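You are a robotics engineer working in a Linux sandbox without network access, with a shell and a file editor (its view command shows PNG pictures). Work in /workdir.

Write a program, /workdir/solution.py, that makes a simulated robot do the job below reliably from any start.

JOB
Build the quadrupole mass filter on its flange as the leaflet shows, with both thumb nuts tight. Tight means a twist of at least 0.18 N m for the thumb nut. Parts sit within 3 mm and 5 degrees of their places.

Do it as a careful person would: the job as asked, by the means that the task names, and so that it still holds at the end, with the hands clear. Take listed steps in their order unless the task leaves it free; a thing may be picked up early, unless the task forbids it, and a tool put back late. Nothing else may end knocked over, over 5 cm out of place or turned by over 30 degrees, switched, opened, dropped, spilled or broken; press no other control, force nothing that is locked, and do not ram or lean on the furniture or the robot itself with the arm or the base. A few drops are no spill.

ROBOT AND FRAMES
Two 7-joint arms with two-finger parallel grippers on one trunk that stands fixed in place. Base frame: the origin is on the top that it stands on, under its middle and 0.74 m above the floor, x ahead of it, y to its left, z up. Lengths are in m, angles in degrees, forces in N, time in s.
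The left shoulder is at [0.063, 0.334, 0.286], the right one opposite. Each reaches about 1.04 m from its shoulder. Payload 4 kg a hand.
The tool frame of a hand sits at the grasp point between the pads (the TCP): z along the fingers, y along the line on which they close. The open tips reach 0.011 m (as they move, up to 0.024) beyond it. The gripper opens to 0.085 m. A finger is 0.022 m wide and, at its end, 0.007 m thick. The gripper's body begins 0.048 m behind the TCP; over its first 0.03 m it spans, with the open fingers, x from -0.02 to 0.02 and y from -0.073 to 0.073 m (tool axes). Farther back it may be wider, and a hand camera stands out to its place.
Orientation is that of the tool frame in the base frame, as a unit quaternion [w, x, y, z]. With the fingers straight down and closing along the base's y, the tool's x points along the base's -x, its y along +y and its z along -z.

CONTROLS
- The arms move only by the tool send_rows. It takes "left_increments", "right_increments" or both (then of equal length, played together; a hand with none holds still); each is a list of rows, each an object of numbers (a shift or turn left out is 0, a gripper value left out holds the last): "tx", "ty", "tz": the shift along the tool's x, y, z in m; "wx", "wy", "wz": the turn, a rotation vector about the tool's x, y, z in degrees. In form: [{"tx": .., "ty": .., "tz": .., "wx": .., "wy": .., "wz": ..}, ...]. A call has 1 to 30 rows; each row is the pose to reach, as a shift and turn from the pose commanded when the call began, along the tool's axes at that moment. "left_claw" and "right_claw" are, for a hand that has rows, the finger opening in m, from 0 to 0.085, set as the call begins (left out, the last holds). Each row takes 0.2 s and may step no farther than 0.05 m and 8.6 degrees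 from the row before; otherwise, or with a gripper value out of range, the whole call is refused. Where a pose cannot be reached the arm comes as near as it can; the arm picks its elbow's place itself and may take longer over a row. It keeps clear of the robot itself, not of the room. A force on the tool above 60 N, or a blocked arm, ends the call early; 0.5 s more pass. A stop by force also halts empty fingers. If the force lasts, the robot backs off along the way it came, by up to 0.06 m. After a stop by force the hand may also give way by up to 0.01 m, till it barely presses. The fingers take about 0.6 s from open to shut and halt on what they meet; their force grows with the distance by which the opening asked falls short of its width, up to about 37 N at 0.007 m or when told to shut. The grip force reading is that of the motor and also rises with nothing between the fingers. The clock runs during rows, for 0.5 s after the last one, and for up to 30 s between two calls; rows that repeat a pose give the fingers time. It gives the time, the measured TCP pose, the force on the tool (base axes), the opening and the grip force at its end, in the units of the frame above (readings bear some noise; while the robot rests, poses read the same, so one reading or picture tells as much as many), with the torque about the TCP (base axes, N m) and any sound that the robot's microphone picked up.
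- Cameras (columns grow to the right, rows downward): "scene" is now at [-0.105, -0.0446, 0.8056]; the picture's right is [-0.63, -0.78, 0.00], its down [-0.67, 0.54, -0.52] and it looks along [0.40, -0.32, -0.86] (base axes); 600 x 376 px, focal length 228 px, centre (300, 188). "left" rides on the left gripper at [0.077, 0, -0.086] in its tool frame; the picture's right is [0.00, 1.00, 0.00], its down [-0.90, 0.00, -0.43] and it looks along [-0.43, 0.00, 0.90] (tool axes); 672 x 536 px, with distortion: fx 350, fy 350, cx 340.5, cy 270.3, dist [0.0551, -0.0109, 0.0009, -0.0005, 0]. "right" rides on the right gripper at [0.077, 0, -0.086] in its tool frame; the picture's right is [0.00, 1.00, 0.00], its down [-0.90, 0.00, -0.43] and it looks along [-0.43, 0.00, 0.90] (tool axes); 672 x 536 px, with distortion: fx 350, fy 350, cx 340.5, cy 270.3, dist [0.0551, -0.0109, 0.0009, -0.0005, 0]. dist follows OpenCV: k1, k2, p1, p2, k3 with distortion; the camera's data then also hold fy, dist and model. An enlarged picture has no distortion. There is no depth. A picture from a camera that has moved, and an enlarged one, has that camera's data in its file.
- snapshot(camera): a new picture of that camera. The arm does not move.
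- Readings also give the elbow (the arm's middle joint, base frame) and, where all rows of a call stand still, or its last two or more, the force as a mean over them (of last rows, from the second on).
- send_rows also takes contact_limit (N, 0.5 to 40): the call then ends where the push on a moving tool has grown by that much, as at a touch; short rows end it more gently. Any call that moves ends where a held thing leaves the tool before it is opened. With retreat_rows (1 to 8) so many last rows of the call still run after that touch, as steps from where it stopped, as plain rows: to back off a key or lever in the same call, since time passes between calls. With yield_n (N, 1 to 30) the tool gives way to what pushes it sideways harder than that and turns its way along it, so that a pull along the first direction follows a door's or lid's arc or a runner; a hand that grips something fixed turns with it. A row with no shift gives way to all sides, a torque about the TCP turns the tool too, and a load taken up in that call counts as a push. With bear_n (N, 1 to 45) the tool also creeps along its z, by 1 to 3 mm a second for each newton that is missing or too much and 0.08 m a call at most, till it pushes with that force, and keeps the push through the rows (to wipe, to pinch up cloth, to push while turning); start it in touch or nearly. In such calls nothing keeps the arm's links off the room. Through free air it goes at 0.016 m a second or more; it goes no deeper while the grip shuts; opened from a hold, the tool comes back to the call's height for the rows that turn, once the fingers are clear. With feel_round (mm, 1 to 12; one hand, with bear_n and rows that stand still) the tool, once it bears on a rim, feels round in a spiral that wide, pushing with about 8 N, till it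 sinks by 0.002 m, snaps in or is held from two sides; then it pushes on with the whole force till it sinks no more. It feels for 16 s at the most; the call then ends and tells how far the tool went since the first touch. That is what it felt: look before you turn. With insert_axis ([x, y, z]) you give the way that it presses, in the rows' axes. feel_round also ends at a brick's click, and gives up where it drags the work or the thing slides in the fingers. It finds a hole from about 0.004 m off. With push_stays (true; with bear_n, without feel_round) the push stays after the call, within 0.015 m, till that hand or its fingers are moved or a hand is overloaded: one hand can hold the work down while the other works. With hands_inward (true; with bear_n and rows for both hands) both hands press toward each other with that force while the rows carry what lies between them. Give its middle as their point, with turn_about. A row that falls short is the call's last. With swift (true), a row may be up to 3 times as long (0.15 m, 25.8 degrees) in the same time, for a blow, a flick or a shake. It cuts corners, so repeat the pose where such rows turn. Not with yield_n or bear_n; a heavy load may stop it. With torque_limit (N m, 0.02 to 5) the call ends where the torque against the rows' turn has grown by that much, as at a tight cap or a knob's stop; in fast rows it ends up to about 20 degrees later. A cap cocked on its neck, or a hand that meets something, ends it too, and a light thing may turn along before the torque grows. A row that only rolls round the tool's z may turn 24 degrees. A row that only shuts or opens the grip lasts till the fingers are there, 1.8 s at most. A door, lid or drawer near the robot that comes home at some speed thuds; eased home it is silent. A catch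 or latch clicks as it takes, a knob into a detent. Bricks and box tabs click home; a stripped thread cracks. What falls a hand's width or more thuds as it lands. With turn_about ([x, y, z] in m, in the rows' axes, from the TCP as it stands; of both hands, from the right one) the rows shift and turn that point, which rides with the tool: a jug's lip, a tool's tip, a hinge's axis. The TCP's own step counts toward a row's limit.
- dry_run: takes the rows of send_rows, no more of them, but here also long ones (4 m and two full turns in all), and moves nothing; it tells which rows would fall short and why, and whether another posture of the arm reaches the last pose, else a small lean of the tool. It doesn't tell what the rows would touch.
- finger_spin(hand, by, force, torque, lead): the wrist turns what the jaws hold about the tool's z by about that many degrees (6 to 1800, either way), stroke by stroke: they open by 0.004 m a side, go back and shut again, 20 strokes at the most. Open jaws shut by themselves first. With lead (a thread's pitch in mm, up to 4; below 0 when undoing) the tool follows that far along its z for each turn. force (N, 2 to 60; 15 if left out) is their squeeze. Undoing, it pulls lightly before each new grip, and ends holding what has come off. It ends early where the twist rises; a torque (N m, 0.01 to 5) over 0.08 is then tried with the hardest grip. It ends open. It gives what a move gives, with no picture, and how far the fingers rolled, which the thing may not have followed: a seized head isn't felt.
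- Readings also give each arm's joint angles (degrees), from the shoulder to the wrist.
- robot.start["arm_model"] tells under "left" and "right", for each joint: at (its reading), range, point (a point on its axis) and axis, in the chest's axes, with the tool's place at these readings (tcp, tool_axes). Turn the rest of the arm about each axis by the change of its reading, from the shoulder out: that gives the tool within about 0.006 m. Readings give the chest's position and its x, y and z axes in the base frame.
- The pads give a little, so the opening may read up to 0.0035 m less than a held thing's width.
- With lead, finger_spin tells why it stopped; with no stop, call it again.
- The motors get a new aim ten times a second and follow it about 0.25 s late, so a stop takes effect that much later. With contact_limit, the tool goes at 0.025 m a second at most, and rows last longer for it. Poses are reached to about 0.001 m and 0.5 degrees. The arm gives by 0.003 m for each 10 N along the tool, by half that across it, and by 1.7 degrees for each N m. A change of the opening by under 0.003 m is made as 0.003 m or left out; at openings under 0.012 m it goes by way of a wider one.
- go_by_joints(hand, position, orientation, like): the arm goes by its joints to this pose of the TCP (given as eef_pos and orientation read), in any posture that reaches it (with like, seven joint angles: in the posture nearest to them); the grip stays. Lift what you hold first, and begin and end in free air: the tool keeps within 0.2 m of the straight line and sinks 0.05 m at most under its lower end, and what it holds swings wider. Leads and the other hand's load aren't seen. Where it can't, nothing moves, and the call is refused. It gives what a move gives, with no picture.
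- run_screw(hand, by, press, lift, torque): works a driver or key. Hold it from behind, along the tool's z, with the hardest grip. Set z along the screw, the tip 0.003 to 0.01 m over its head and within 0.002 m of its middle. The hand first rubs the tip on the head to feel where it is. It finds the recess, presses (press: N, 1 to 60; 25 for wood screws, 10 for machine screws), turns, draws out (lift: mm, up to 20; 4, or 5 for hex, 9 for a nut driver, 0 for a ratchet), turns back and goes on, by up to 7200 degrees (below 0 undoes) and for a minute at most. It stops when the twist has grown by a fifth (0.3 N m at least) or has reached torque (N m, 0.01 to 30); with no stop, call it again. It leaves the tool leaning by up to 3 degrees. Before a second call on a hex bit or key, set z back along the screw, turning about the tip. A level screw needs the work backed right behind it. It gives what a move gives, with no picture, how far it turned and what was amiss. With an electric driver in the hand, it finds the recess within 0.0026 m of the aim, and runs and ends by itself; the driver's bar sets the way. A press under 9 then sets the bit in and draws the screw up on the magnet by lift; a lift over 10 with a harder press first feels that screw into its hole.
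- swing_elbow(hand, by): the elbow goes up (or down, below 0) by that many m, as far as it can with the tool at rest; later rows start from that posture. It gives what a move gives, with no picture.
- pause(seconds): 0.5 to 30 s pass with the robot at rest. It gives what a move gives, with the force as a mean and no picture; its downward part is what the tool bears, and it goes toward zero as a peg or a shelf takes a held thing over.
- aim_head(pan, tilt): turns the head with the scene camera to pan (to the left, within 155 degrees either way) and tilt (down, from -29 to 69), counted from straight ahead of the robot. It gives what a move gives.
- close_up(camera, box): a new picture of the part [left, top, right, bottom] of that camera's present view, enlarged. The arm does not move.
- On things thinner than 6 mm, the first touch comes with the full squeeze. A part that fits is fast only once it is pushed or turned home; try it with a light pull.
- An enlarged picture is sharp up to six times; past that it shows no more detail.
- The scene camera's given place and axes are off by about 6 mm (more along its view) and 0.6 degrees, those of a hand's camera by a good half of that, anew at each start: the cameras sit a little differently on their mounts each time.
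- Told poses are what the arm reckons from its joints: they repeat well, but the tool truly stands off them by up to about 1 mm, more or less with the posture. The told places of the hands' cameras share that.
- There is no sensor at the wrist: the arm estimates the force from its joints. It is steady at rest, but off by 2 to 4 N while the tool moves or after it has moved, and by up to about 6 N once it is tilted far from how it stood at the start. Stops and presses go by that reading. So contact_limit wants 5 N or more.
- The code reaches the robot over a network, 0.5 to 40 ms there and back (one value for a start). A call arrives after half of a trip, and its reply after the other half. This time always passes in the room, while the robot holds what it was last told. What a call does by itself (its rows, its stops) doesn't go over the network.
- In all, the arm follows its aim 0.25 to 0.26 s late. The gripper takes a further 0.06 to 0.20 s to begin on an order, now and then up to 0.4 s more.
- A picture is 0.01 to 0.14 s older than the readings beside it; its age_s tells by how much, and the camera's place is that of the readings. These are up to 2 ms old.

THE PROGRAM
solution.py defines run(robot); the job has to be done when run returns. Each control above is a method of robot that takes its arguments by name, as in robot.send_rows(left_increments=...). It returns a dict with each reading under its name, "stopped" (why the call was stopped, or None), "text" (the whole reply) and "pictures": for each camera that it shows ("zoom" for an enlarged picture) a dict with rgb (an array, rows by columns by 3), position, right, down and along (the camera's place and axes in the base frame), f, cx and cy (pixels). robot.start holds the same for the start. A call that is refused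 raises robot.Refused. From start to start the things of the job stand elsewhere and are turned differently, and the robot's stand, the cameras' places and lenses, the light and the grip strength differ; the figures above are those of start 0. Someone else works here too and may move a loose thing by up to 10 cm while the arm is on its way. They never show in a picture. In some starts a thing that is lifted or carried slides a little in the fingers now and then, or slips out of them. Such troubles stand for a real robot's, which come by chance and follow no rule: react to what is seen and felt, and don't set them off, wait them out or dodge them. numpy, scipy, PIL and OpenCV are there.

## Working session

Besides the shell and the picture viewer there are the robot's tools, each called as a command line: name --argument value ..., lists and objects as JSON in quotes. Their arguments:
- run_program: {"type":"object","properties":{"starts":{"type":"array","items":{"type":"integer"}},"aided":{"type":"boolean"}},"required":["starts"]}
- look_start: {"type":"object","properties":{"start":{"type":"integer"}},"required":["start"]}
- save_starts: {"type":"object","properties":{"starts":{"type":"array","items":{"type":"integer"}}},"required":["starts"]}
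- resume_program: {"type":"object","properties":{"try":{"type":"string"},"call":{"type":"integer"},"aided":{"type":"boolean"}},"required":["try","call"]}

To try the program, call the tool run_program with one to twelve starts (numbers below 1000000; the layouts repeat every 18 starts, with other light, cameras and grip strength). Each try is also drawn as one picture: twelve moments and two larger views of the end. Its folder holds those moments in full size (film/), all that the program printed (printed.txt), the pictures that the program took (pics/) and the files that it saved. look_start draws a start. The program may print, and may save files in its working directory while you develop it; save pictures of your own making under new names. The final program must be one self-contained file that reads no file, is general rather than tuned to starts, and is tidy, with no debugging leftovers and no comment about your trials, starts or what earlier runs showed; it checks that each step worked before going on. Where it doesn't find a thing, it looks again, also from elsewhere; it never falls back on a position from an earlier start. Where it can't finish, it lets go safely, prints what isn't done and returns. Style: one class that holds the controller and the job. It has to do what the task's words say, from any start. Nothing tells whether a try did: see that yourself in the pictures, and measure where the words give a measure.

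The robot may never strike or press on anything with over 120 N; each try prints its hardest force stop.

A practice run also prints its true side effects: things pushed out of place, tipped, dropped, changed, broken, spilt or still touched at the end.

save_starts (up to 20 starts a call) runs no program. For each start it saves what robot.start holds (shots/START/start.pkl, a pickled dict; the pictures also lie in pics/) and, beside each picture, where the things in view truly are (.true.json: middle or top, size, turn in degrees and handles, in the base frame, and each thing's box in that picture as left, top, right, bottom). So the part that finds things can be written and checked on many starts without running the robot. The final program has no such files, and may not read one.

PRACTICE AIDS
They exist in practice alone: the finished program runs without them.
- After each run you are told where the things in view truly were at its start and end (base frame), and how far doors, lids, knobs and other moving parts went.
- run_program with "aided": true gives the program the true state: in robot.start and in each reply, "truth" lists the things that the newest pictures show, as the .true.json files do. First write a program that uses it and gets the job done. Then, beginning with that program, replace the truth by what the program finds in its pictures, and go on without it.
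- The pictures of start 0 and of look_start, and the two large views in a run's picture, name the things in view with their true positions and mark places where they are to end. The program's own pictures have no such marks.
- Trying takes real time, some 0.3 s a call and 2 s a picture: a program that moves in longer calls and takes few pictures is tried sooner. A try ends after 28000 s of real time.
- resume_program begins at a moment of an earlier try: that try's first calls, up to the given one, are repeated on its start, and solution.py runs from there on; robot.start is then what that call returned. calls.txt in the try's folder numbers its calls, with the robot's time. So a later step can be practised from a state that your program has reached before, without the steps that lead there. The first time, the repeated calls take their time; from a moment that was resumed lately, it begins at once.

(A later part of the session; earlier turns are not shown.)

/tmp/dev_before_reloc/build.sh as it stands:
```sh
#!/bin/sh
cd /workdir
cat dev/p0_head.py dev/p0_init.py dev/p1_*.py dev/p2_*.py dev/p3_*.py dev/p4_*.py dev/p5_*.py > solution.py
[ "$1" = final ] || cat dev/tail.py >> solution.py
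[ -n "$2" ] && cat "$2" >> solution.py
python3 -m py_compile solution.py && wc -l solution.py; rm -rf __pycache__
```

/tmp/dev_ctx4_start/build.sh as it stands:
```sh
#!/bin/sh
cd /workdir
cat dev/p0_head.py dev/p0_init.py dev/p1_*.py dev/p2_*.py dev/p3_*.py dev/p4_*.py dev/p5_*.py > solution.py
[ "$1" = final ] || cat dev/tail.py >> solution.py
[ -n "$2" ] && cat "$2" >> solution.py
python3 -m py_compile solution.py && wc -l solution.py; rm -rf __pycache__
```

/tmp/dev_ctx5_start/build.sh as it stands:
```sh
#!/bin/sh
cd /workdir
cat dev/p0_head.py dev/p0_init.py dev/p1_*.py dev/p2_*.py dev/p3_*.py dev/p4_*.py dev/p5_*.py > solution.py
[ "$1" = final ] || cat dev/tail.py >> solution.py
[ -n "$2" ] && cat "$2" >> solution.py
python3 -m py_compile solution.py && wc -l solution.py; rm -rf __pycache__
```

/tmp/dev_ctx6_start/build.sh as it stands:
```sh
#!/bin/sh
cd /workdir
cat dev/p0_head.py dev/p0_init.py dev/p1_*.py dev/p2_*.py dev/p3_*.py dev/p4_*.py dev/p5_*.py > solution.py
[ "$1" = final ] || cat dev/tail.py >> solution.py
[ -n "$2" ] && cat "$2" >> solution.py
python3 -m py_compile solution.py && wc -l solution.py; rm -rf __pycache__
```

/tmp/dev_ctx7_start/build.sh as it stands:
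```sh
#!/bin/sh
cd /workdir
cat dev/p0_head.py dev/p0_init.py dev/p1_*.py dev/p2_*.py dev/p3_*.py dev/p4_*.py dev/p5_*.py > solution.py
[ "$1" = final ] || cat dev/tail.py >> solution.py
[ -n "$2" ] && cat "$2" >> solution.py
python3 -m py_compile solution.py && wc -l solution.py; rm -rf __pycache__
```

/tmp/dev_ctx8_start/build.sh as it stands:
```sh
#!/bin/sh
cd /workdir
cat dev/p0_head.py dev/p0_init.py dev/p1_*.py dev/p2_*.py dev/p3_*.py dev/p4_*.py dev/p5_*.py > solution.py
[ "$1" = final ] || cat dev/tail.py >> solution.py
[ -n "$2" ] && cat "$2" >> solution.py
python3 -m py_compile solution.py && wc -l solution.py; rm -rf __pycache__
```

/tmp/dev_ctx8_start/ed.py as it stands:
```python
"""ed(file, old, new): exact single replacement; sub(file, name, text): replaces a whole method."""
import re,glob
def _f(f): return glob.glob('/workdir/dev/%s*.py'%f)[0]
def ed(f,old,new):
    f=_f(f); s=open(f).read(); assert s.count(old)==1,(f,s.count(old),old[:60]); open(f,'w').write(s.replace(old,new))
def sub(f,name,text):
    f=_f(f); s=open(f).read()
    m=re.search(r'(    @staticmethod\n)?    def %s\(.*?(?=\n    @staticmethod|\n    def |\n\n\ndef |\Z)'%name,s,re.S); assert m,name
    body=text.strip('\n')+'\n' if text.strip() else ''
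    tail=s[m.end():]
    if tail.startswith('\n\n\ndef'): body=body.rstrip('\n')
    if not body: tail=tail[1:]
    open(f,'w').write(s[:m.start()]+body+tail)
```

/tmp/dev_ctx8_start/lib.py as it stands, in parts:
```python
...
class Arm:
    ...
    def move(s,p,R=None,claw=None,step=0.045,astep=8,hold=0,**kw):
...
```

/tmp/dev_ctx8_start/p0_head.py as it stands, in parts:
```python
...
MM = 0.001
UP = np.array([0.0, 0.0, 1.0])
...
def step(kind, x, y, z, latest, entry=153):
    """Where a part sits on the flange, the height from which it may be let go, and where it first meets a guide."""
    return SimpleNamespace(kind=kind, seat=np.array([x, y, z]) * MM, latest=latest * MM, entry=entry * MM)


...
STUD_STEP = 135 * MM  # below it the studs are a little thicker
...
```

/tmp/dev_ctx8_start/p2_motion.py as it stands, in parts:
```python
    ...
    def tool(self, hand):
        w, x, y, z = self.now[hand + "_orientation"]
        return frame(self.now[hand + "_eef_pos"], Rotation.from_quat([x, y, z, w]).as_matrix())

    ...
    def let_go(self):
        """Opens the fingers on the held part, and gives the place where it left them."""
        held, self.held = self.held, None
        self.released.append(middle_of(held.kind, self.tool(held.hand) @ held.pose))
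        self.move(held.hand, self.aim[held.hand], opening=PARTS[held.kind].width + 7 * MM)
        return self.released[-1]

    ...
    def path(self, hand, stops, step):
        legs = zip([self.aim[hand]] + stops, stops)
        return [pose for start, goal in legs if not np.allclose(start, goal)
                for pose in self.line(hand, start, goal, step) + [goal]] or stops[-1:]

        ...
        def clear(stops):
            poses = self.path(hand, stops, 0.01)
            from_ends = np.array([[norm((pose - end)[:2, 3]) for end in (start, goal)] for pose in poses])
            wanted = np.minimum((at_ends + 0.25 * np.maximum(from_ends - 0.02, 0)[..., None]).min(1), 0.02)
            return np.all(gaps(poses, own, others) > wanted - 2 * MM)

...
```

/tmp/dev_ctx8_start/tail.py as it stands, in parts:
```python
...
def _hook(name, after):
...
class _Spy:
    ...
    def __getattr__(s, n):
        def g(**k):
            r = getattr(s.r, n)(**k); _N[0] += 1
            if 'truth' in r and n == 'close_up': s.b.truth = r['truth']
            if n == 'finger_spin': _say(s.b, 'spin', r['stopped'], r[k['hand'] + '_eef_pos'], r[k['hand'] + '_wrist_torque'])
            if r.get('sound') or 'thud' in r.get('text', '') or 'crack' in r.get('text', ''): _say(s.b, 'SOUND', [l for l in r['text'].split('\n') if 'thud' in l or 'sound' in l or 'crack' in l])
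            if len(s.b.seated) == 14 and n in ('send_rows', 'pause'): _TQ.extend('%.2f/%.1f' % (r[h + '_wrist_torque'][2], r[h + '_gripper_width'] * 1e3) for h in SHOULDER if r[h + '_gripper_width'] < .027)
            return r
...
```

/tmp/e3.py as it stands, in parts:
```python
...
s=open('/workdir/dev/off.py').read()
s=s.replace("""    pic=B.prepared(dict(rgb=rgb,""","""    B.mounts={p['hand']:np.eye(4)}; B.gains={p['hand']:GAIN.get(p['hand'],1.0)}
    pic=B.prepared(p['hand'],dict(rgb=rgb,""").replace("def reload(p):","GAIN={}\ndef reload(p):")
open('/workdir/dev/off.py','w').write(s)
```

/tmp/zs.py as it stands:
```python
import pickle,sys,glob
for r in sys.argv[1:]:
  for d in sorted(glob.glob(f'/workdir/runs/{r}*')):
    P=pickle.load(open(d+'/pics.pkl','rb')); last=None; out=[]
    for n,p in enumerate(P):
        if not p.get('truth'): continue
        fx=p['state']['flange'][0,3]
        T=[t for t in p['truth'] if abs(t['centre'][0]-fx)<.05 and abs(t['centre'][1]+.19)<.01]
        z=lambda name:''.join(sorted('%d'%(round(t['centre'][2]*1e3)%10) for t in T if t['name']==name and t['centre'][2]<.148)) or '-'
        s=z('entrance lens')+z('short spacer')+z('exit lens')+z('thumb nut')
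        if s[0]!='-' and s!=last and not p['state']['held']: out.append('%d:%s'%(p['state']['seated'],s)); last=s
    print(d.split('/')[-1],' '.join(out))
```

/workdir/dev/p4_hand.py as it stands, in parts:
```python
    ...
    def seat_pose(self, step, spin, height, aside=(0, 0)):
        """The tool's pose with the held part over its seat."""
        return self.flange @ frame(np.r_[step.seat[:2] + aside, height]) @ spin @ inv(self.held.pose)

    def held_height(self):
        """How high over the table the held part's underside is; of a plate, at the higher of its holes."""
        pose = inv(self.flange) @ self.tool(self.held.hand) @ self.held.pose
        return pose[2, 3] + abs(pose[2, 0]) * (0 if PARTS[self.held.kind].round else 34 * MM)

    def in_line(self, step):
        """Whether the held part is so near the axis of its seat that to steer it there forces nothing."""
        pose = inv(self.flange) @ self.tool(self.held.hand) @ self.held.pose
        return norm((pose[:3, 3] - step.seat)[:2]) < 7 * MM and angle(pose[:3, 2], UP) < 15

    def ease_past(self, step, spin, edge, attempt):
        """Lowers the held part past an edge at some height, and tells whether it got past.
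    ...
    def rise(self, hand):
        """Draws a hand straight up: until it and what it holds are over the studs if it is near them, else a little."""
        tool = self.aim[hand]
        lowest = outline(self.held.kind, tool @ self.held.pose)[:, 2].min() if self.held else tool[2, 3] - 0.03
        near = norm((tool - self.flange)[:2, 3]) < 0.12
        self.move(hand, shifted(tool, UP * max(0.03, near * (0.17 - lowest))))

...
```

resume_program --try "046_start210" --call 408 --aided true

```text
start 210: the program ran to its end; ended at 939 s after 203 calls; force stops 0; side effects: wq exit is still touched; picture: runs/049_start210/film.png
truly, at the start (base frame, m): entrance lens middle [0.044, -0.216, 0.018], turned -2.0 degrees; white pole collar middle [0.151, -0.25, 0.021], turned -86.0 degrees; pink pole collar middle [0.177, -0.124, 0.022], turned -172.0 degrees; exit lens middle [0.046, -0.14, 0.02], turned -2.0 degrees; pole rod middle [0.587, -0.124, 0.058], turned -6.0 degrees; pole rod middle [0.631, -0.129, 0.058], turned -6.0 degrees; pole rod middle [0.675, -0.134, 0.058], turned -6.0 degrees; pole rod middle [0.718, -0.139, 0.058], turned -6.0 degrees; long sleeve middle [0.581, -0.18, 0.04], turned -6.0 degrees; short spacer middle [0.641, -0.158, 0.016], turned 9.0 degrees; long sleeve middle [0.712, -0.195, 0.04], turned -6.0 degrees; short spacer middle [0.683, -0.192, 0.016], turned -44.0 degrees; thumb nut middle [0.6, -0.235, 0.016], turned -6.0 degrees; thumb nut middle [0.682, -0.244, 0.016], turned -6.0 degrees; quadrupole leaflet middle [0.688, 0.069, 0.133], turned 13.0 degrees; pole board middle [0.647, -0.187, 0.019], turned -6.0 degrees
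truly, at the end (base frame, m): entrance lens middle [0.379, -0.188, 0.026], turned 1.0 degrees; white pole collar middle [0.379, -0.188, 0.035], turned 1.0 degrees; pink pole collar middle [0.38, -0.189, 0.113], turned -179.0 degrees; exit lens middle [0.379, -0.19, 0.14], turned 1.0 degrees; pole rod middle [0.387, -0.181, 0.081], turned -9.0 degrees; pole rod middle [0.388, -0.197, 0.081], turned 13.0 degrees; pole rod middle [0.372, -0.181, 0.081], turned -3.0 degrees; pole rod middle [0.372, -0.197, 0.081], turned -11.0 degrees; long sleeve middle [0.345, -0.189, 0.075], turned -7.0 degrees; short spacer middle [0.414, -0.189, 0.127], turned -62.0 degrees; long sleeve middle [0.414, -0.189, 0.075], turned -38.0 degrees; short spacer middle [0.346, -0.189, 0.127], turned -16.0 degrees; thumb nut middle [0.6, -0.235, 0.016], turned -6.0 degrees; thumb nut middle [0.682, -0.244, 0.016], turned -6.0 degrees; quadrupole flange middle [0.38, -0.189, 0.077], turned 1.0 degrees; blue lab t-shirt middle [0.267, 0.042, 0.044], its own corners (two of the hem, then the upper outer ends) [[0.276, -0.052, 0.004], [0.248, 0.052, 0.002], [0.396, -0.038, 0.012], [0.208, -0.027, 0.001]], the middle of its top edge [0.3, 0.153, 0.004], 12% lying open
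helix 4s
  (0.0 1.0) -5.1>-5.1/4N>-5.1 [9 1 9]
  (-0.8 1.0) -4.6>-5.0/6N>-5.0 [9 1 9]
  (-0.4 -0.2) -5.2>-5.2/4N>-5.2 [9 1 9]
  (0.7 -0.2) -6.1>-6.2/7N>-6.2 [0 0 7]
  (0.1 -1.0) -5.3>-6.3/2N>-6.3 [0 0 7]
  (0.6 0.1) -6.2>-6.1/3N>-6.1 [0 0 7]
  (-0.4 0.6) -5.0>-5.1/4N>-5.1 [9 1 9]
  (-0.4 -0.1) -5.2>-6.4/3N>-6.4 [0 1 7]
star 5s
  (0.0 1.0) -4.8>-5.2/4N>-5.2 [9 1 9]
  (-0.8 1.0) -5.1>-5.1/6N>-5.1 [9 1 9]
  (-0.4 -0.2) -5.2>-5.3/11N>-5.5 [9 0 8]
  (0.7 -0.2) -5.4>-6.7/5N>-6.7 [0 0 8]
  (0.1 -1.0) -5.5>-6.5/3N>-6.5 [0 0 7]
  (0.6 0.1) -6.7>-6.7/11N>-6.8 [0 0 7]
  (-0.4 0.6) -5.5>-5.6/7N>-5.7 [9 1 9]
  (-0.4 -0.1) -6.8>-6.8/9N>-6.9 [9 0 7]
feel 17s
  (0.0 1.0) -3.7>-7.1/8N>-7.2 [0 1 7]
  (-0.8 1.0) -6.0>-7.7/7N>-7.8 [9 0 7]
  (-0.4 -0.2) -6.8>-8.1/7N>-8.1 [9 0 8]
  (0.7 -0.2) -6.9>-8.5/7N>-8.5 [0 0 7]
  (0.1 -1.0) -7.6>-9.0/6N>-9.0 [0 1 7]
  (0.6 0.1) -7.0>-9.9/5N>-9.9 [0 0 8]
  (-0.4 0.6) -8.1>-10.7/5N>-10.7 [0 1 8]
  (-0.4 -0.1) -7.6>-11.5/6N>-11.5 [0 1 8]
inward 4s
  (0.0 1.0) -6.5>-9.9/-1N>-10.1 [0 2 9]
  (-0.8 1.0) -9.3>-10.8/-2N>-8.2 [9 2 1]
  (-0.4 -0.2) -8.8>-10.6/-2N>-9.0 [9 1 0]
  (0.7 -0.2) -9.2>-11.5/-0N>-8.9 [0 1 0]
  (0.1 -1.0) -8.3>-10.5/-0N>-10.5 [9 0 9]
  (0.6 0.1) -9.1>-11.4/-1N>-8.9 [0 1 0]
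  (-0.4 0.6) -9.2>-11.5/1N>-9.1 [0 2 0]
  (-0.4 -0.1) -8.5>-10.7/-0N>-8.9 [9 0 0]
```

```bash
cd /workdir; cat runs/0[34][3-6]_start*/dev.txt | grep ' spin ' | grep -v enter | sed 's/^.*#[0-9]* spin //; s/ \[.*//' | sort | uniq -c; python3 - <<'E'
import sys; sys.path.insert(0,'/workdir/dev')
from ed import *
sub('p4','lower','''    def feel_home(self, hand):
        """Lets the held part feel its way past an edge that lies too close over its seat for a look to tell."""
        way = (-UP @ self.aim[hand][:3, :3]).tolist()
        rows = self.rows(hand, [self.aim[hand]] * 3)
        self.now = self.robot.send_rows(**rows, bear_n=8, feel_round=2, insert_axis=way)
        self.aim[hand] = self.tool(hand)

    def lower(self, step, spin, release):
        """Slides the held part down its guide, lets it go and draws the hand clear."""
        hand = self.held.hand
        if step.latest < STUD_STEP < step.entry and self.held_height() > STUD_STEP - 3 * MM:
            any(self.ease_past(step, spin, STUD_STEP, attempt) for attempt in range(8))
        if release < self.held_height() - MM and self.in_line(step):
            self.move(hand, self.seat_pose(step, spin, release), 0.004, contact_limit=8)
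        if release - MM < STUD_STEP < step.latest and self.in_line(step):
            self.feel_home(hand)
        self.let_go()
        self.rise(hand)
''')
E
cat >> dev/tail.py <<'E'
_hook('feel_home', lambda s, r, h: '%s F %s | %s' % (s.now['stopped'], s.now[h + '_ft_force'], [l for l in s.now['text'].split('\n') if not l.startswith(('left_', 'right_', 'chest', 'time', 'head'))]))
E
sed -i "s/_say(s.b, 'spin', r\['stopped'\], /_say(s.b, 'spin', r['stopped'], r.get('fingers rolled'), /" dev/tail.py; dev/build.sh dev
```

```text
    145 None
     38 the twist at the wrist rose to the torque asked for
1726 solution.py
```

run_program --starts '[210,45,1099,44,0,1077]' --aided true

```text
start 210: the program ran to its end; ended at 1014 s after 529 calls; force stops 0; side effects: none; picture: runs/050_start210/film.png
truly, at the start (base frame, m): entrance lens middle [0.044, -0.216, 0.018], turned -2.0 degrees; white pole collar middle [0.151, -0.25, 0.021], turned -86.0 degrees; pink pole collar middle [0.177, -0.124, 0.022], turned -172.0 degrees; exit lens middle [0.046, -0.14, 0.02], turned -2.0 degrees; pole rod middle [0.587, -0.124, 0.058], turned -6.0 degrees; pole rod middle [0.631, -0.129, 0.058], turned -6.0 degrees; pole rod middle [0.675, -0.134, 0.058], turned -6.0 degrees; pole rod middle [0.718, -0.139, 0.058], turned -6.0 degrees; long sleeve middle [0.581, -0.18, 0.04], turned -6.0 degrees; short spacer middle [0.641, -0.158, 0.016], turned 9.0 degrees; long sleeve middle [0.712, -0.195, 0.04], turned -6.0 degrees; short spacer middle [0.683, -0.192, 0.016], turned -44.0 degrees; thumb nut middle [0.6, -0.235, 0.016], turned -6.0 degrees; thumb nut middle [0.682, -0.244, 0.016], turned -6.0 degrees; quadrupole leaflet middle [0.688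, 0.069, 0.133], turned 13.0 degrees; pole board middle [0.647, -0.187, 0.019], turned -6.0 degrees
truly, at the end (base frame, m): entrance lens middle [0.38, -0.19, 0.025], turned 0.0 degrees; white pole collar middle [0.38, -0.19, 0.035], turned -1.0 degrees; pink pole collar middle [0.38, -0.19, 0.113], turned 180.0 degrees; exit lens middle [0.38, -0.19, 0.137], turned 179.0 degrees; pole rod middle [0.388, -0.182, 0.081], turned -12.0 degrees; pole rod middle [0.387, -0.198, 0.081], turned 11.0 degrees; pole rod middle [0.372, -0.182, 0.081], turned 10.0 degrees; pole rod middle [0.372, -0.198, 0.081], turned -18.0 degrees; long sleeve middle [0.346, -0.19, 0.075], turned -22.0 degrees; short spacer middle [0.414, -0.19, 0.126], turned -62.0 degrees; long sleeve middle [0.414, -0.19, 0.075], turned -35.0 degrees; short spacer middle [0.346, -0.19, 0.126], turned -18.0 degrees; thumb nut middle [0.346, -0.19, 0.144], turned -31.0 degrees; thumb nut middle [0.414, -0.19, 0.144], turned -29.0 degrees; blue lab t-shirt middle [0.267, 0.042, 0.044], its own corners (two of the hem, then the upper outer ends) [[0.276, -0.052, 0.004], [0.248, 0.052, 0.002], [0.396, -0.038, 0.012], [0.208, -0.027, 0.001]], the middle of its top edge [0.3, 0.153, 0.004], 12% lying open
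The mass filter is built, and both thumb nuts are tight.

start 45: the program ran to its end; ended at 1048 s after 542 calls; force stops 0; side effects: none; picture: runs/050_start45/film.png
truly, at the start (base frame, m): entrance lens middle [0.056, -0.219, 0.018], turned 5.0 degrees; white pole collar middle [0.162, -0.217, 0.024], turned 55.0 degrees; pink pole collar middle [0.169, -0.133, 0.022], turned 5.0 degrees; exit lens middle [0.05, -0.143, 0.02], turned 5.0 degrees; pole rod middle [0.584, -0.129, 0.058], turned 2.0 degrees; pole rod middle [0.628, -0.127, 0.058], turned 2.0 degrees; pole rod middle [0.672, -0.126, 0.058], turned 2.0 degrees; pole rod middle [0.716, -0.124, 0.058], turned 2.0 degrees; long sleeve middle [0.586, -0.185, 0.04], turned 2.0 degrees; short spacer middle [0.698, -0.234, 0.016], turned -125.0 degrees; long sleeve middle [0.718, -0.18, 0.04], turned 2.0 degrees; short spacer middle [0.7, -0.152, 0.016], turned 118.0 degrees; thumb nut middle [0.614, -0.236, 0.016], turned 2.0 degrees; thumb nut middle [0.658, -0.24, 0.016], turned 28.0 degrees; blue lab t-shirt middle [0.267, 0.042, 0.044], its own corners (two of the hem, then the upper outer ends) [[0.276, -0.052, 0.004], [0.248, 0.052, 0.002], [0.396, -0.038, 0.012], [0.208, -0.027, 0.001]], the middle of its top edge [0.3, 0.153, 0.004], 12% lying open; quadrupole flange middle [0.38, -0.19, 0.077], turned 0.0 degrees
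truly, at the end (base frame, m): entrance lens middle [0.38, -0.19, 0.025], turned 0.0 degrees; white pole collar middle [0.38, -0.19, 0.035], turned 180.0 degrees; pink pole collar middle [0.38, -0.189, 0.113], turned 0.0 degrees; exit lens middle [0.38, -0.19, 0.137], turned 180.0 degrees; pole rod middle [0.388, -0.182, 0.081], turned -12.0 degrees; pole rod middle [0.388, -0.198, 0.081], turned -11.0 degrees; pole rod middle [0.372, -0.182, 0.081], turned 18.0 degrees; pole rod middle [0.372, -0.198, 0.081], turned -11.0 degrees; long sleeve middle [0.347, -0.19, 0.075], turned -8.0 degrees; short spacer middle [0.347, -0.189, 0.126], turned -129.0 degrees; long sleeve middle [0.415, -0.189, 0.075], turned -25.0 degrees; short spacer middle [0.415, -0.19, 0.126], turned 47.0 degrees; thumb nut middle [0.347, -0.19, 0.144], turned -25.0 degrees; thumb nut middle [0.415, -0.189, 0.144], turned -16.0 degrees; blue lab t-shirt middle [0.267, 0.042, 0.044], its own corners (two of the hem, then the upper outer ends) [[0.276, -0.052, 0.004], [0.248, 0.052, 0.002], [0.396, -0.038, 0.012], [0.208, -0.027, 0.001]], the middle of its top edge [0.3, 0.153, 0.004], 12% lying open
Setback: the fingers met something on their way to the white collar.
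The mass filter is built, and both thumb nuts are tight.

start 1099: the program ran to its end; ended at 1038 s after 544 calls; force stops 0; side effects: none; picture: runs/050_start1099/film.png
truly, at the start (base frame, m): entrance lens middle [0.155, -0.205, 0.018], turned -14.0 degrees; white pole collar middle [0.239, -0.246, 0.024], turned 13.0 degrees; pink pole collar middle [0.29, -0.161, 0.022], turned -14.0 degrees; exit lens middle [0.174, -0.132, 0.02], turned -14.0 degrees; pole rod middle [0.672, -0.136, 0.058], turned 1.0 degrees; pole rod middle [0.716, -0.136, 0.058], turned 1.0 degrees; pole rod middle [0.76, -0.135, 0.058], turned 1.0 degrees; pole rod middle [0.804, -0.135, 0.058], turned 1.0 degrees; long sleeve middle [0.672, -0.192, 0.04], turned 1.0 degrees; short spacer middle [0.769, -0.2, 0.016], turned -140.0 degrees; long sleeve middle [0.804, -0.191, 0.04], turned 1.0 degrees; short spacer middle [0.815, -0.235, 0.016], turned -69.0 degrees; thumb nut middle [0.698, -0.244, 0.016], turned 1.0 degrees; thumb nut middle [0.78, -0.243, 0.016], turned 1.0 degrees; blue lab t-shirt middle [0.367, 0.042, 0.044], its own corners (two of the hem, then the upper outer ends) [[0.376, -0.052, 0.004], [0.348, 0.052, 0.002], [0.496, -0.038, 0.012], [0.308, -0.027, 0.001]], the middle of its top edge [0.4, 0.153, 0.004], 12% lying open; quadrupole flange middle [0.48, -0.19, 0.077], turned 0.0 degrees
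truly, at the end (base frame, m): entrance lens middle [0.48, -0.19, 0.025], turned 0.0 degrees; white pole collar middle [0.48, -0.19, 0.035], turned 0.0 degrees; pink pole collar middle [0.48, -0.19, 0.113], turned 1.0 degrees; exit lens middle [0.48, -0.19, 0.137], turned 1.0 degrees; pole rod middle [0.472, -0.182, 0.081], turned -12.0 degrees; pole rod middle [0.488, -0.198, 0.081], turned -41.0 degrees; pole rod middle [0.488, -0.182, 0.081], turned 9.0 degrees; pole rod middle [0.472, -0.198, 0.081], turned -9.0 degrees; long sleeve middle [0.446, -0.19, 0.075], turned -26.0 degrees; short spacer middle [0.514, -0.19, 0.126], turned -94.0 degrees; long sleeve middle [0.514, -0.19, 0.075], turned -18.0 degrees; short spacer middle [0.446, -0.191, 0.126], turned -52.0 degrees; thumb nut middle [0.446, -0.19, 0.144], turned -31.0 degrees; thumb nut middle [0.514, -0.19, 0.144], turned -40.0 degrees; blue lab t-shirt middle [0.367, 0.042, 0.044], its own corners (two of the hem, then the upper outer ends) [[0.376, -0.052, 0.004], [0.348, 0.052, 0.002], [0.496, -0.038, 0.012], [0.308, -0.027, 0.001]], the middle of its top edge [0.4, 0.153, 0.004], 12% lying open
Setback: the rod slipped out of the fingers.
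Setback: the fingers did not shut on the nut.
The mass filter is built, and both thumb nuts are tight.

start 44: the program ran to its end; ended at 1143 s after 612 calls; force stops 0; side effects: none; picture: runs/050_start44/film.png
truly, at the start (base frame, m): entrance lens middle [0.038, -0.224, 0.018], turned -1.0 degrees; white pole collar middle [0.158, -0.226, 0.024], turned -1.0 degrees; pink pole collar middle [0.16, -0.15, 0.022], turned -1.0 degrees; exit lens middle [0.04, -0.148, 0.02], turned -1.0 degrees; pole rod middle [0.584, -0.134, 0.058], turned 0.0 degrees; pole rod middle [0.628, -0.134, 0.058], turned 0.0 degrees; pole rod middle [0.672, -0.134, 0.058], turned 0.0 degrees; pole rod middle [0.716, -0.134, 0.058], turned 0.0 degrees; long sleeve middle [0.584, -0.19, 0.04], turned 0.0 degrees; short spacer middle [0.615, -0.187, 0.016], turned -123.0 degrees; long sleeve middle [0.716, -0.19, 0.04], turned 0.0 degrees; short spacer middle [0.647, -0.233, 0.016], turned 156.0 degrees; thumb nut middle [0.574, -0.24, 0.016], turned -148.0 degrees; thumb nut middle [0.691, -0.242, 0.016], turned 0.0 degrees; blue lab t-shirt middle [0.267, 0.042, 0.044], its own corners (two of the hem, then the upper outer ends) [[0.276, -0.052, 0.004], [0.248, 0.052, 0.002], [0.396, -0.039, 0.012], [0.208, -0.027, 0.001]], the middle of its top edge [0.3, 0.152, 0.004], 12% lying open; quadrupole flange middle [0.38, -0.19, 0.077], turned 0.0 degrees
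truly, at the end (base frame, m): entrance lens middle [0.38, -0.19, 0.025], turned 0.0 degrees; white pole collar middle [0.38, -0.191, 0.035], turned 180.0 degrees; pink pole collar middle [0.38, -0.19, 0.113], turned 0.0 degrees; exit lens middle [0.381, -0.19, 0.137], turned 0.0 degrees; pole rod middle [0.388, -0.182, 0.081], turned -12.0 degrees; pole rod middle [0.372, -0.182, 0.081], turned 17.0 degrees; pole rod middle [0.388, -0.198, 0.081], turned -10.0 degrees; pole rod middle [0.372, -0.199, 0.081], turned -33.0 degrees; long sleeve middle [0.346, -0.19, 0.075], turned -10.0 degrees; short spacer middle [0.414, -0.19, 0.126], turned -92.0 degrees; long sleeve middle [0.414, -0.19, 0.075], turned -12.0 degrees; short spacer middle [0.346, -0.19, 0.126], turned 158.0 degrees; thumb nut middle [0.414, -0.19, 0.144], turned 179.0 degrees; thumb nut middle [0.346, -0.19, 0.144], turned -18.0 degrees; blue lab t-shirt middle [0.267, 0.042, 0.044], its own corners (two of the hem, then the upper outer ends) [[0.276, -0.052, 0.004], [0.248, 0.052, 0.002], [0.396, -0.039, 0.012], [0.208, -0.027, 0.001]], the middle of its top edge [0.3, 0.152, 0.004], 12% lying open
Setback: the white collar slipped out of the fingers.
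The mass filter is built, and both thumb nuts are tight.

start 0: the program ran to its end; ended at 1080 s after 568 calls; force stops 0; side effects: none; picture: runs/050_start0/film.png
truly, at the start (base frame, m): entrance lens middle [0.038, -0.2, 0.018], turned -4.0 degrees; white pole collar middle [0.159, -0.225, 0.024], turned -173.0 degrees; pink pole collar middle [0.163, -0.133, 0.022], turned -4.0 degrees; exit lens middle [0.043, -0.124, 0.02], turned -4.0 degrees; pole rod middle [0.601, -0.121, 0.058], turned -12.0 degrees; pole rod middle [0.644, -0.13, 0.058], turned -12.0 degrees; pole rod middle [0.687, -0.139, 0.058], turned -12.0 degrees; pole rod middle [0.73, -0.149, 0.058], turned -12.0 degrees; long sleeve middle [0.589, -0.176, 0.04], turned -12.0 degrees; short spacer middle [0.651, -0.18, 0.016], turned 15.0 degrees; long sleeve middle [0.718, -0.203, 0.04], turned -12.0 degrees; short spacer middle [0.62, -0.224, 0.016], turned -159.0 degrees; thumb nut middle [0.584, -0.21, 0.016], turned 80.0 degrees; thumb nut middle [0.674, -0.229, 0.016], turned -6.0 degrees; quadrupole leaflet middle [0.637, 0.151, 0.133], turned -13.0 degrees; pole board middle [0.654, -0.19, 0.019], turned -12.0 degrees
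truly, at the end (base frame, m): entrance lens middle [0.381, -0.189, 0.025], turned -1.0 degrees; white pole collar middle [0.381, -0.189, 0.035], turned 179.0 degrees; pink pole collar middle [0.38, -0.19, 0.113], turned -1.0 degrees; exit lens middle [0.38, -0.189, 0.137], turned -2.0 degrees; pole rod middle [0.388, -0.197, 0.081], turned -13.0 degrees; pole rod middle [0.372, -0.181, 0.081], turned -2.0 degrees; pole rod middle [0.389, -0.182, 0.081], turned -34.0 degrees; pole rod middle [0.373, -0.197, 0.081], turned -35.0 degrees; long sleeve middle [0.346, -0.189, 0.075], turned -11.0 degrees; short spacer middle [0.414, -0.19, 0.126], turned -19.0 degrees; long sleeve middle [0.414, -0.19, 0.075], turned -25.0 degrees; short spacer middle [0.346, -0.189, 0.126], turned -145.0 degrees; thumb nut middle [0.414, -0.19, 0.144], turned 0.0 degrees; thumb nut middle [0.346, -0.189, 0.144], turned -87.0 degrees; blue lab t-shirt middle [0.267, 0.042, 0.044], its own corners (two of the hem, then the upper outer ends) [[0.276, -0.052, 0.004], [0.248, 0.052, 0.002], [0.396, -0.038, 0.012], [0.208, -0.027, 0.001]], the middle of its top edge [0.3, 0.153, 0.004], 12% lying open; quadrupole leaflet middle [0.637, 0.151, 0.133], turned -13.0 degrees
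The mass filter is built, and both thumb nuts are tight.

start 1077: the program ran to its end; ended at 1069 s after 570 calls; force stops 0; side effects: none; picture: runs/050_start1077/film.png
truly, at the start (base frame, m): entrance lens middle [0.049, -0.217, 0.018], turned -8.0 degrees; white pole collar middle [0.168, -0.233, 0.024], turned -8.0 degrees; pink pole collar middle [0.166, -0.174, 0.022], turned 172.0 degrees; exit lens middle [0.059, -0.141, 0.02], turned -8.0 degrees; pole rod middle [0.582, -0.136, 0.058], turned 3.0 degrees; pole rod middle [0.626, -0.133, 0.058], turned 3.0 degrees; pole rod middle [0.67, -0.131, 0.058], turned 3.0 degrees; pole rod middle [0.714, -0.129, 0.058], turned 3.0 degrees; long sleeve middle [0.585, -0.192, 0.04], turned 3.0 degrees; short spacer middle [0.647, -0.257, 0.016], turned 120.0 degrees; long sleeve middle [0.717, -0.185, 0.04], turned 3.0 degrees; short spacer middle [0.633, -0.205, 0.016], turned 96.0 degrees; thumb nut middle [0.578, -0.23, 0.016], turned -126.0 degrees; thumb nut middle [0.694, -0.238, 0.016], turned 3.0 degrees; quadrupole leaflet middle [0.73, 0.024, 0.133], turned -1.0 degrees; pole board middle [0.651, -0.188, 0.019], turned 3.0 degrees
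truly, at the end (base frame, m): entrance lens middle [0.378, -0.191, 0.025], turned -3.0 degrees; white pole collar middle [0.378, -0.19, 0.035], turned -3.0 degrees; pink pole collar middle [0.379, -0.19, 0.113], turned 178.0 degrees; exit lens middle [0.379, -0.19, 0.137], turned -2.0 degrees; pole rod middle [0.387, -0.183, 0.081], turned -14.0 degrees; pole rod middle [0.386, -0.199, 0.081], turned 19.0 degrees; pole rod middle [0.371, -0.182, 0.081], turned -5.0 degrees; pole rod middle [0.37, -0.198, 0.081], turned -14.0 degrees; long sleeve middle [0.345, -0.189, 0.075], turned -12.0 degrees; short spacer middle [0.345, -0.189, 0.126], turned 118.0 degrees; long sleeve middle [0.413, -0.192, 0.075], turned -14.0 degrees; short spacer middle [0.413, -0.192, 0.126], turned -173.0 degrees; thumb nut middle [0.345, -0.189, 0.144], turned 160.0 degrees; thumb nut middle [0.413, -0.192, 0.144], turned -56.0 degrees; blue lab t-shirt middle [0.267, 0.042, 0.044], its own corners (two of the hem, then the upper outer ends) [[0.276, -0.052, 0.004], [0.248, 0.052, 0.002], [0.396, -0.038, 0.012], [0.208, -0.027, 0.001]], the middle of its top edge [0.3, 0.153, 0.004], 12% lying open
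Setback: the entrance lens slipped out of the fingers.
The mass filter is built, and both thumb nuts are tight.
```

```bash
cd /workdir; python3 /tmp/zs.py 050 | cut -c1-200; for r in runs/050_*; do echo == $r; grep -h 'feel_home\|wring\|RAISE\|SOUND' $r/dev.txt | cut -c1-330;  grep -h ' spin ' $r/dev.txt | grep -v enter | sed 's/the twist at the wrist rose to the torque asked for/TQ/' | awk '{printf "%s %s z%s; ", $4,$5,$8}'; echo; grep 'measure_flange' $r/dev.txt | awk '{printf "%s ", $0 ~ /True/ ? gensub(/.*\] y([-0-9.]+).*/,"\\1",1) : "x"}' | tail -c 110; echo; done
```

```text
050_start0 0:6--- 9:67-- 10:677-- 11:6778- 12:67786 13:666746 14:566744
050_start1077 0:6--- 9:67-- 10:677-- 11:6778- 12:66674 13:566744
050_start1099 0:6--- 9:67-- 10:677-- 11:6778- 12:66674 13:566744
050_start210 0:6--- 9:67-- 10:677-- 11:6778- 12:66674 13:666744
050_start44 0:6--- 9:67-- 10:677-- 11:6778- 12:66674 13:566744
050_start45 0:6--- 9:67-- 10:677-- 11:6778- 12:66674 13:666744 14:566744
== runs/050_start0
 540.6 #395 feel_home None F [-0.5, -0.9, 7.7] | ["left joints allow a turn about the tool's z of: [260.0, -140.0]", 'the left tool went since the first touch: [0.0003, -0.0001, -0.0012]'] (0.0s)
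 967.8 #512 wring False 0.13/24.0 0.13/24.0 0.02/24.0 0.15/24.0 0.11/24.0 0.16/24.0 0.09/24.0 0.07/24.0 0.09/24.0 0.11/24.0 0.04/24.0 -0.02/24.0 0.07/24.0 -0.05/24.0 -0.02/24.0 -0.03/24.0 0.09/24.0 0.00/24.0 0.03/24.0 0.13/24.0 0.18/24.0 0.06/24.0 0.13/24.0 (0.1s)
1053.3 #546 wring True 0.03/24.8 0.10/24.8 0.43/24.8 0.44/24.8 0.51/24.8 0.38/25.2 0.34/25.2 0.24/25.2 0.26/24.8 0.17/24.4 0.39/24.4 0.57/24.4 0.37/24.8 0.41/25.2 (0.1s)
1075.7 #566 wring True 0.22/24.4 0.25/24.4 0.33/24.4 0.39/24.0 0.23/24.0 0.29/24.0 0.30/24.4 0.27/24.4 0.47/24.4 0.49/24.4 0.49/24.8 (0.1s)
None 720.0 z0.1674]; None 720.0 z0.1651]; None 720.0 z0.1703]; None 720.0 z0.1681]; None 720.0 z0.1677]; TQ 28.0 z0.1677]; TQ 628.0 z0.1649]; 
.0 0.0 0.0 0.0 0.0 0.1 0.0 0.0 0.0 0.1 0.0 0.1 0.0 0.1 -0.0 -0.3 -0.3 -0.5 -0.5 -0.5 -0.5 -0.6 -0.6 -0.6 -0.8 
== runs/050_start1077
  90.9 #65 RAISE in play RuntimeError('the entrance lens slipped out of the fingers')
 550.5 #426 feel_home None F [-4.7, -4.6, 7.2] | ["left joints allow a turn about the tool's z of: [270.0, -140.0]", 'the left tool went since the first touch: [0.0002, 0.0009, -0.0001]'] (0.0s)
1038.8 #542 wring True 0.09/25.3 0.08/25.3 0.20/25.3 0.23/25.3 0.33/25.3 0.29/25.3 0.14/25.3 0.05/24.8 0.19/24.5 0.21/24.0 0.34/24.0 0.25/24.5 0.13/24.5 0.24/24.5 0.25/24.5 0.50/24.5 0.42/24.5 0.47/24.8 (0.1s)
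1065.7 #568 wring True 0.01/25.3 -0.02/25.3 0.18/25.3 0.17/25.3 0.33/25.3 0.34/25.3 0.54/25.3 0.23/25.3 0.21/25.3 0.29/25.3 0.03/25.3 0.02/24.5 0.32/24.0 0.57/24.5 0.34/24.5 0.21/24.5 0.11/24.8 (0.1s)
None 720.0 z0.1683]; None 720.0 z0.1653]; TQ 697.0 z0.1622]; None 720.0 z0.1694]; None 720.0 z0.1679]; None 720.0 z0.1655]; TQ 17.0 z0.1655]; 
-0.1 -0.0 -0.0 0.0 -0.0 -0.0 -0.0 0.0 -0.0 -0.0 -0.0 -0.0 -0.0 -0.0 0.1 0.1 0.0 -0.1 -0.1 -0.1 -0.2 -0.2 -1.8 
== runs/050_start1099
 283.3 #215 RAISE in play RuntimeError('the rod slipped out of the fingers')
 534.9 #410 feel_home None F [-5.0, 5.1, 5.3] | ["left joints allow a turn about the tool's z of: [240.0, -130.0]", 'the left tool went since the first touch: [-0.0001, -0.0002, -0.0003]'] (0.0s)
 561.3 #431 RAISE in take RuntimeError('the fingers did not shut on the nut')
1016.2 #527 wring True 0.07/25.3 0.06/25.3 0.16/25.3 0.07/24.8 0.13/24.4 0.19/23.9 0.30/23.9 0.09/24.4 0.27/24.4 0.08/24.4 0.27/24.8 (0.1s)
1033.5 #542 wring True 0.13/24.4 0.08/24.4 0.27/24.4 0.27/24.4 0.32/24.8 0.11/25.3 (0.0s)
None 720.0 z0.1692]; None 720.0 z0.167]; it turns zor; None 720.0 z0.1694]; None 720.0 z0.168]; None 720.0 z0.1662]; TQ 27.0 z0.1664]; 
0 -0.0 -0.1 -0.0 -0.0 0.0 -0.1 -0.0 -0.1 -0.1 -0.1 -0.4 -0.1 0.0 -0.1 0.1 0.4 0.2 0.2 0.2 0.3 0.3 0.1 0.1 0.0 
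== runs/050_start210
 523.3 #407 feel_home None F [0.6, -2.1, 7.6] | ["left joints allow a turn about the tool's z of: [270.0, -140.0]", 'the left tool went since the first touch: [-0.0012, 0.0006, -0.0015]'] (0.0s)
 987.5 #507 wring True 0.18/24.4 0.12/24.4 0.21/24.4 0.36/24.4 0.24/24.8 0.24/25.2 (0.0s)
1010.0 #527 wring True 0.12/23.9 0.16/23.9 0.13/23.9 0.18/23.9 0.19/23.9 0.21/23.9 0.23/23.9 0.24/24.4 0.32/24.4 0.25/24.4 0.32/24.8 (0.1s)
None 720.0 z0.1688]; None 720.0 z0.167]; None 720.0 z0.1653]; TQ 55.0 z0.1654]; None 720.0 z0.1696]; None 720.0 z0.1674]; None 720.0 z0.1648]; 
.1 0.1 0.0 -0.0 0.0 -0.0 0.0 -0.0 0.1 -0.0 -0.0 -0.1 0.0 -0.0 0.1 0.0 -0.0 -0.1 -0.2 -0.1 -0.1 -0.3 -0.3 -0.3 
== runs/050_start44
 133.3 #96 RAISE in play RuntimeError('the white collar slipped out of the fingers')
 630.9 #485 feel_home None F [-1.0, 2.5, 7.9] | ["left joints allow a turn about the tool's z of: [90.0, -310.0]", 'the left tool went since the first touch: [0.0014, -0.0006, -0.0014]'] (0.0s)
1121.1 #595 wring True 0.09/25.2 0.12/25.2 0.12/25.2 0.17/25.2 0.00/24.8 0.04/24.4 0.25/24.4 0.32/24.4 0.15/24.4 0.35/24.8 0.22/25.2 (0.1s)
1138.9 #610 wring True 0.24/24.1 0.09/24.1 0.32/24.4 0.28/24.4 0.30/24.4 0.17/24.8 (0.0s)
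None 720.0 z0.171]; None 720.0 z0.1696]; None 720.0 z0.1681]; TQ 11.0 z0.168]; None 720.0 z0.1702]; None 720.0 z0.1686]; None 720.0 z0.1672]; TQ 55.0 z0.1674]; 
1 -0.1 -0.1 0.1 0.1 0.0 -0.1 0.1 0.0 0.1 -0.2 0.0 -0.1 -0.0 -0.1 -0.1 -0.2 -0.1 -0.1 -0.3 -0.0 -0.2 -0.2 -0.2 
== runs/050_start45
 134.3 #97 RAISE in take RuntimeError('the fingers met something on their way to the white collar')
 555.0 #417 feel_home None F [-0.4, 2.5, 6.5] | ["left joints allow a turn about the tool's z of: [270.0, -140.0]", 'the left tool went since the first touch: [-0.0008, 0.001, -0.0014]'] (0.0s)
1024.2 #522 wring True -0.07/23.9 -0.08/23.9 0.01/23.9 0.07/23.9 0.15/23.9 0.15/23.9 -0.08/23.9 0.25/24.3 0.16/24.3 0.19/24.3 0.27/24.9 (0.1s)
1044.6 #540 wring True 0.01/25.3 0.02/25.3 0.20/25.3 0.18/24.9 0.16/23.9 0.13/24.3 0.18/24.3 0.24/24.3 0.07/24.9 (0.0s)
None 720.0 z0.168]; None 720.0 z0.1657]; None 720.0 z0.1639]; None 720.0 z0.1705]; None 720.0 z0.1682]; None 720.0 z0.1671]; TQ 68.0 z0.1672]; 
.1 0.1 0.1 -0.1 -0.1 0.0 0.1 0.1 0.1 0.1 0.1 0.0 0.1 0.1 0.1 0.1 0.1 -0.1 0.7 0.8 0.8 0.7 0.7 0.6 0.6 0.6 0.5 
```

```bash
cd /workdir && dev/build.sh final && awk 'length>120' solution.py | wc -l && wc -l solution.py && python3 -c "import ast;ast.parse(open('solution.py').read())" && grep -n -i -E "truth|debug|start[s ]*[0-9]|pickle|open\(" solution.py | head -20; df -h /workdir | tail -1; ls runs | tail -5
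```

```text
1651 solution.py
0
1651 solution.py
/dev/vda        252G  6.8G   75G   9% /
050_start1077
050_start1099
050_start210
050_start44
050_start45
```

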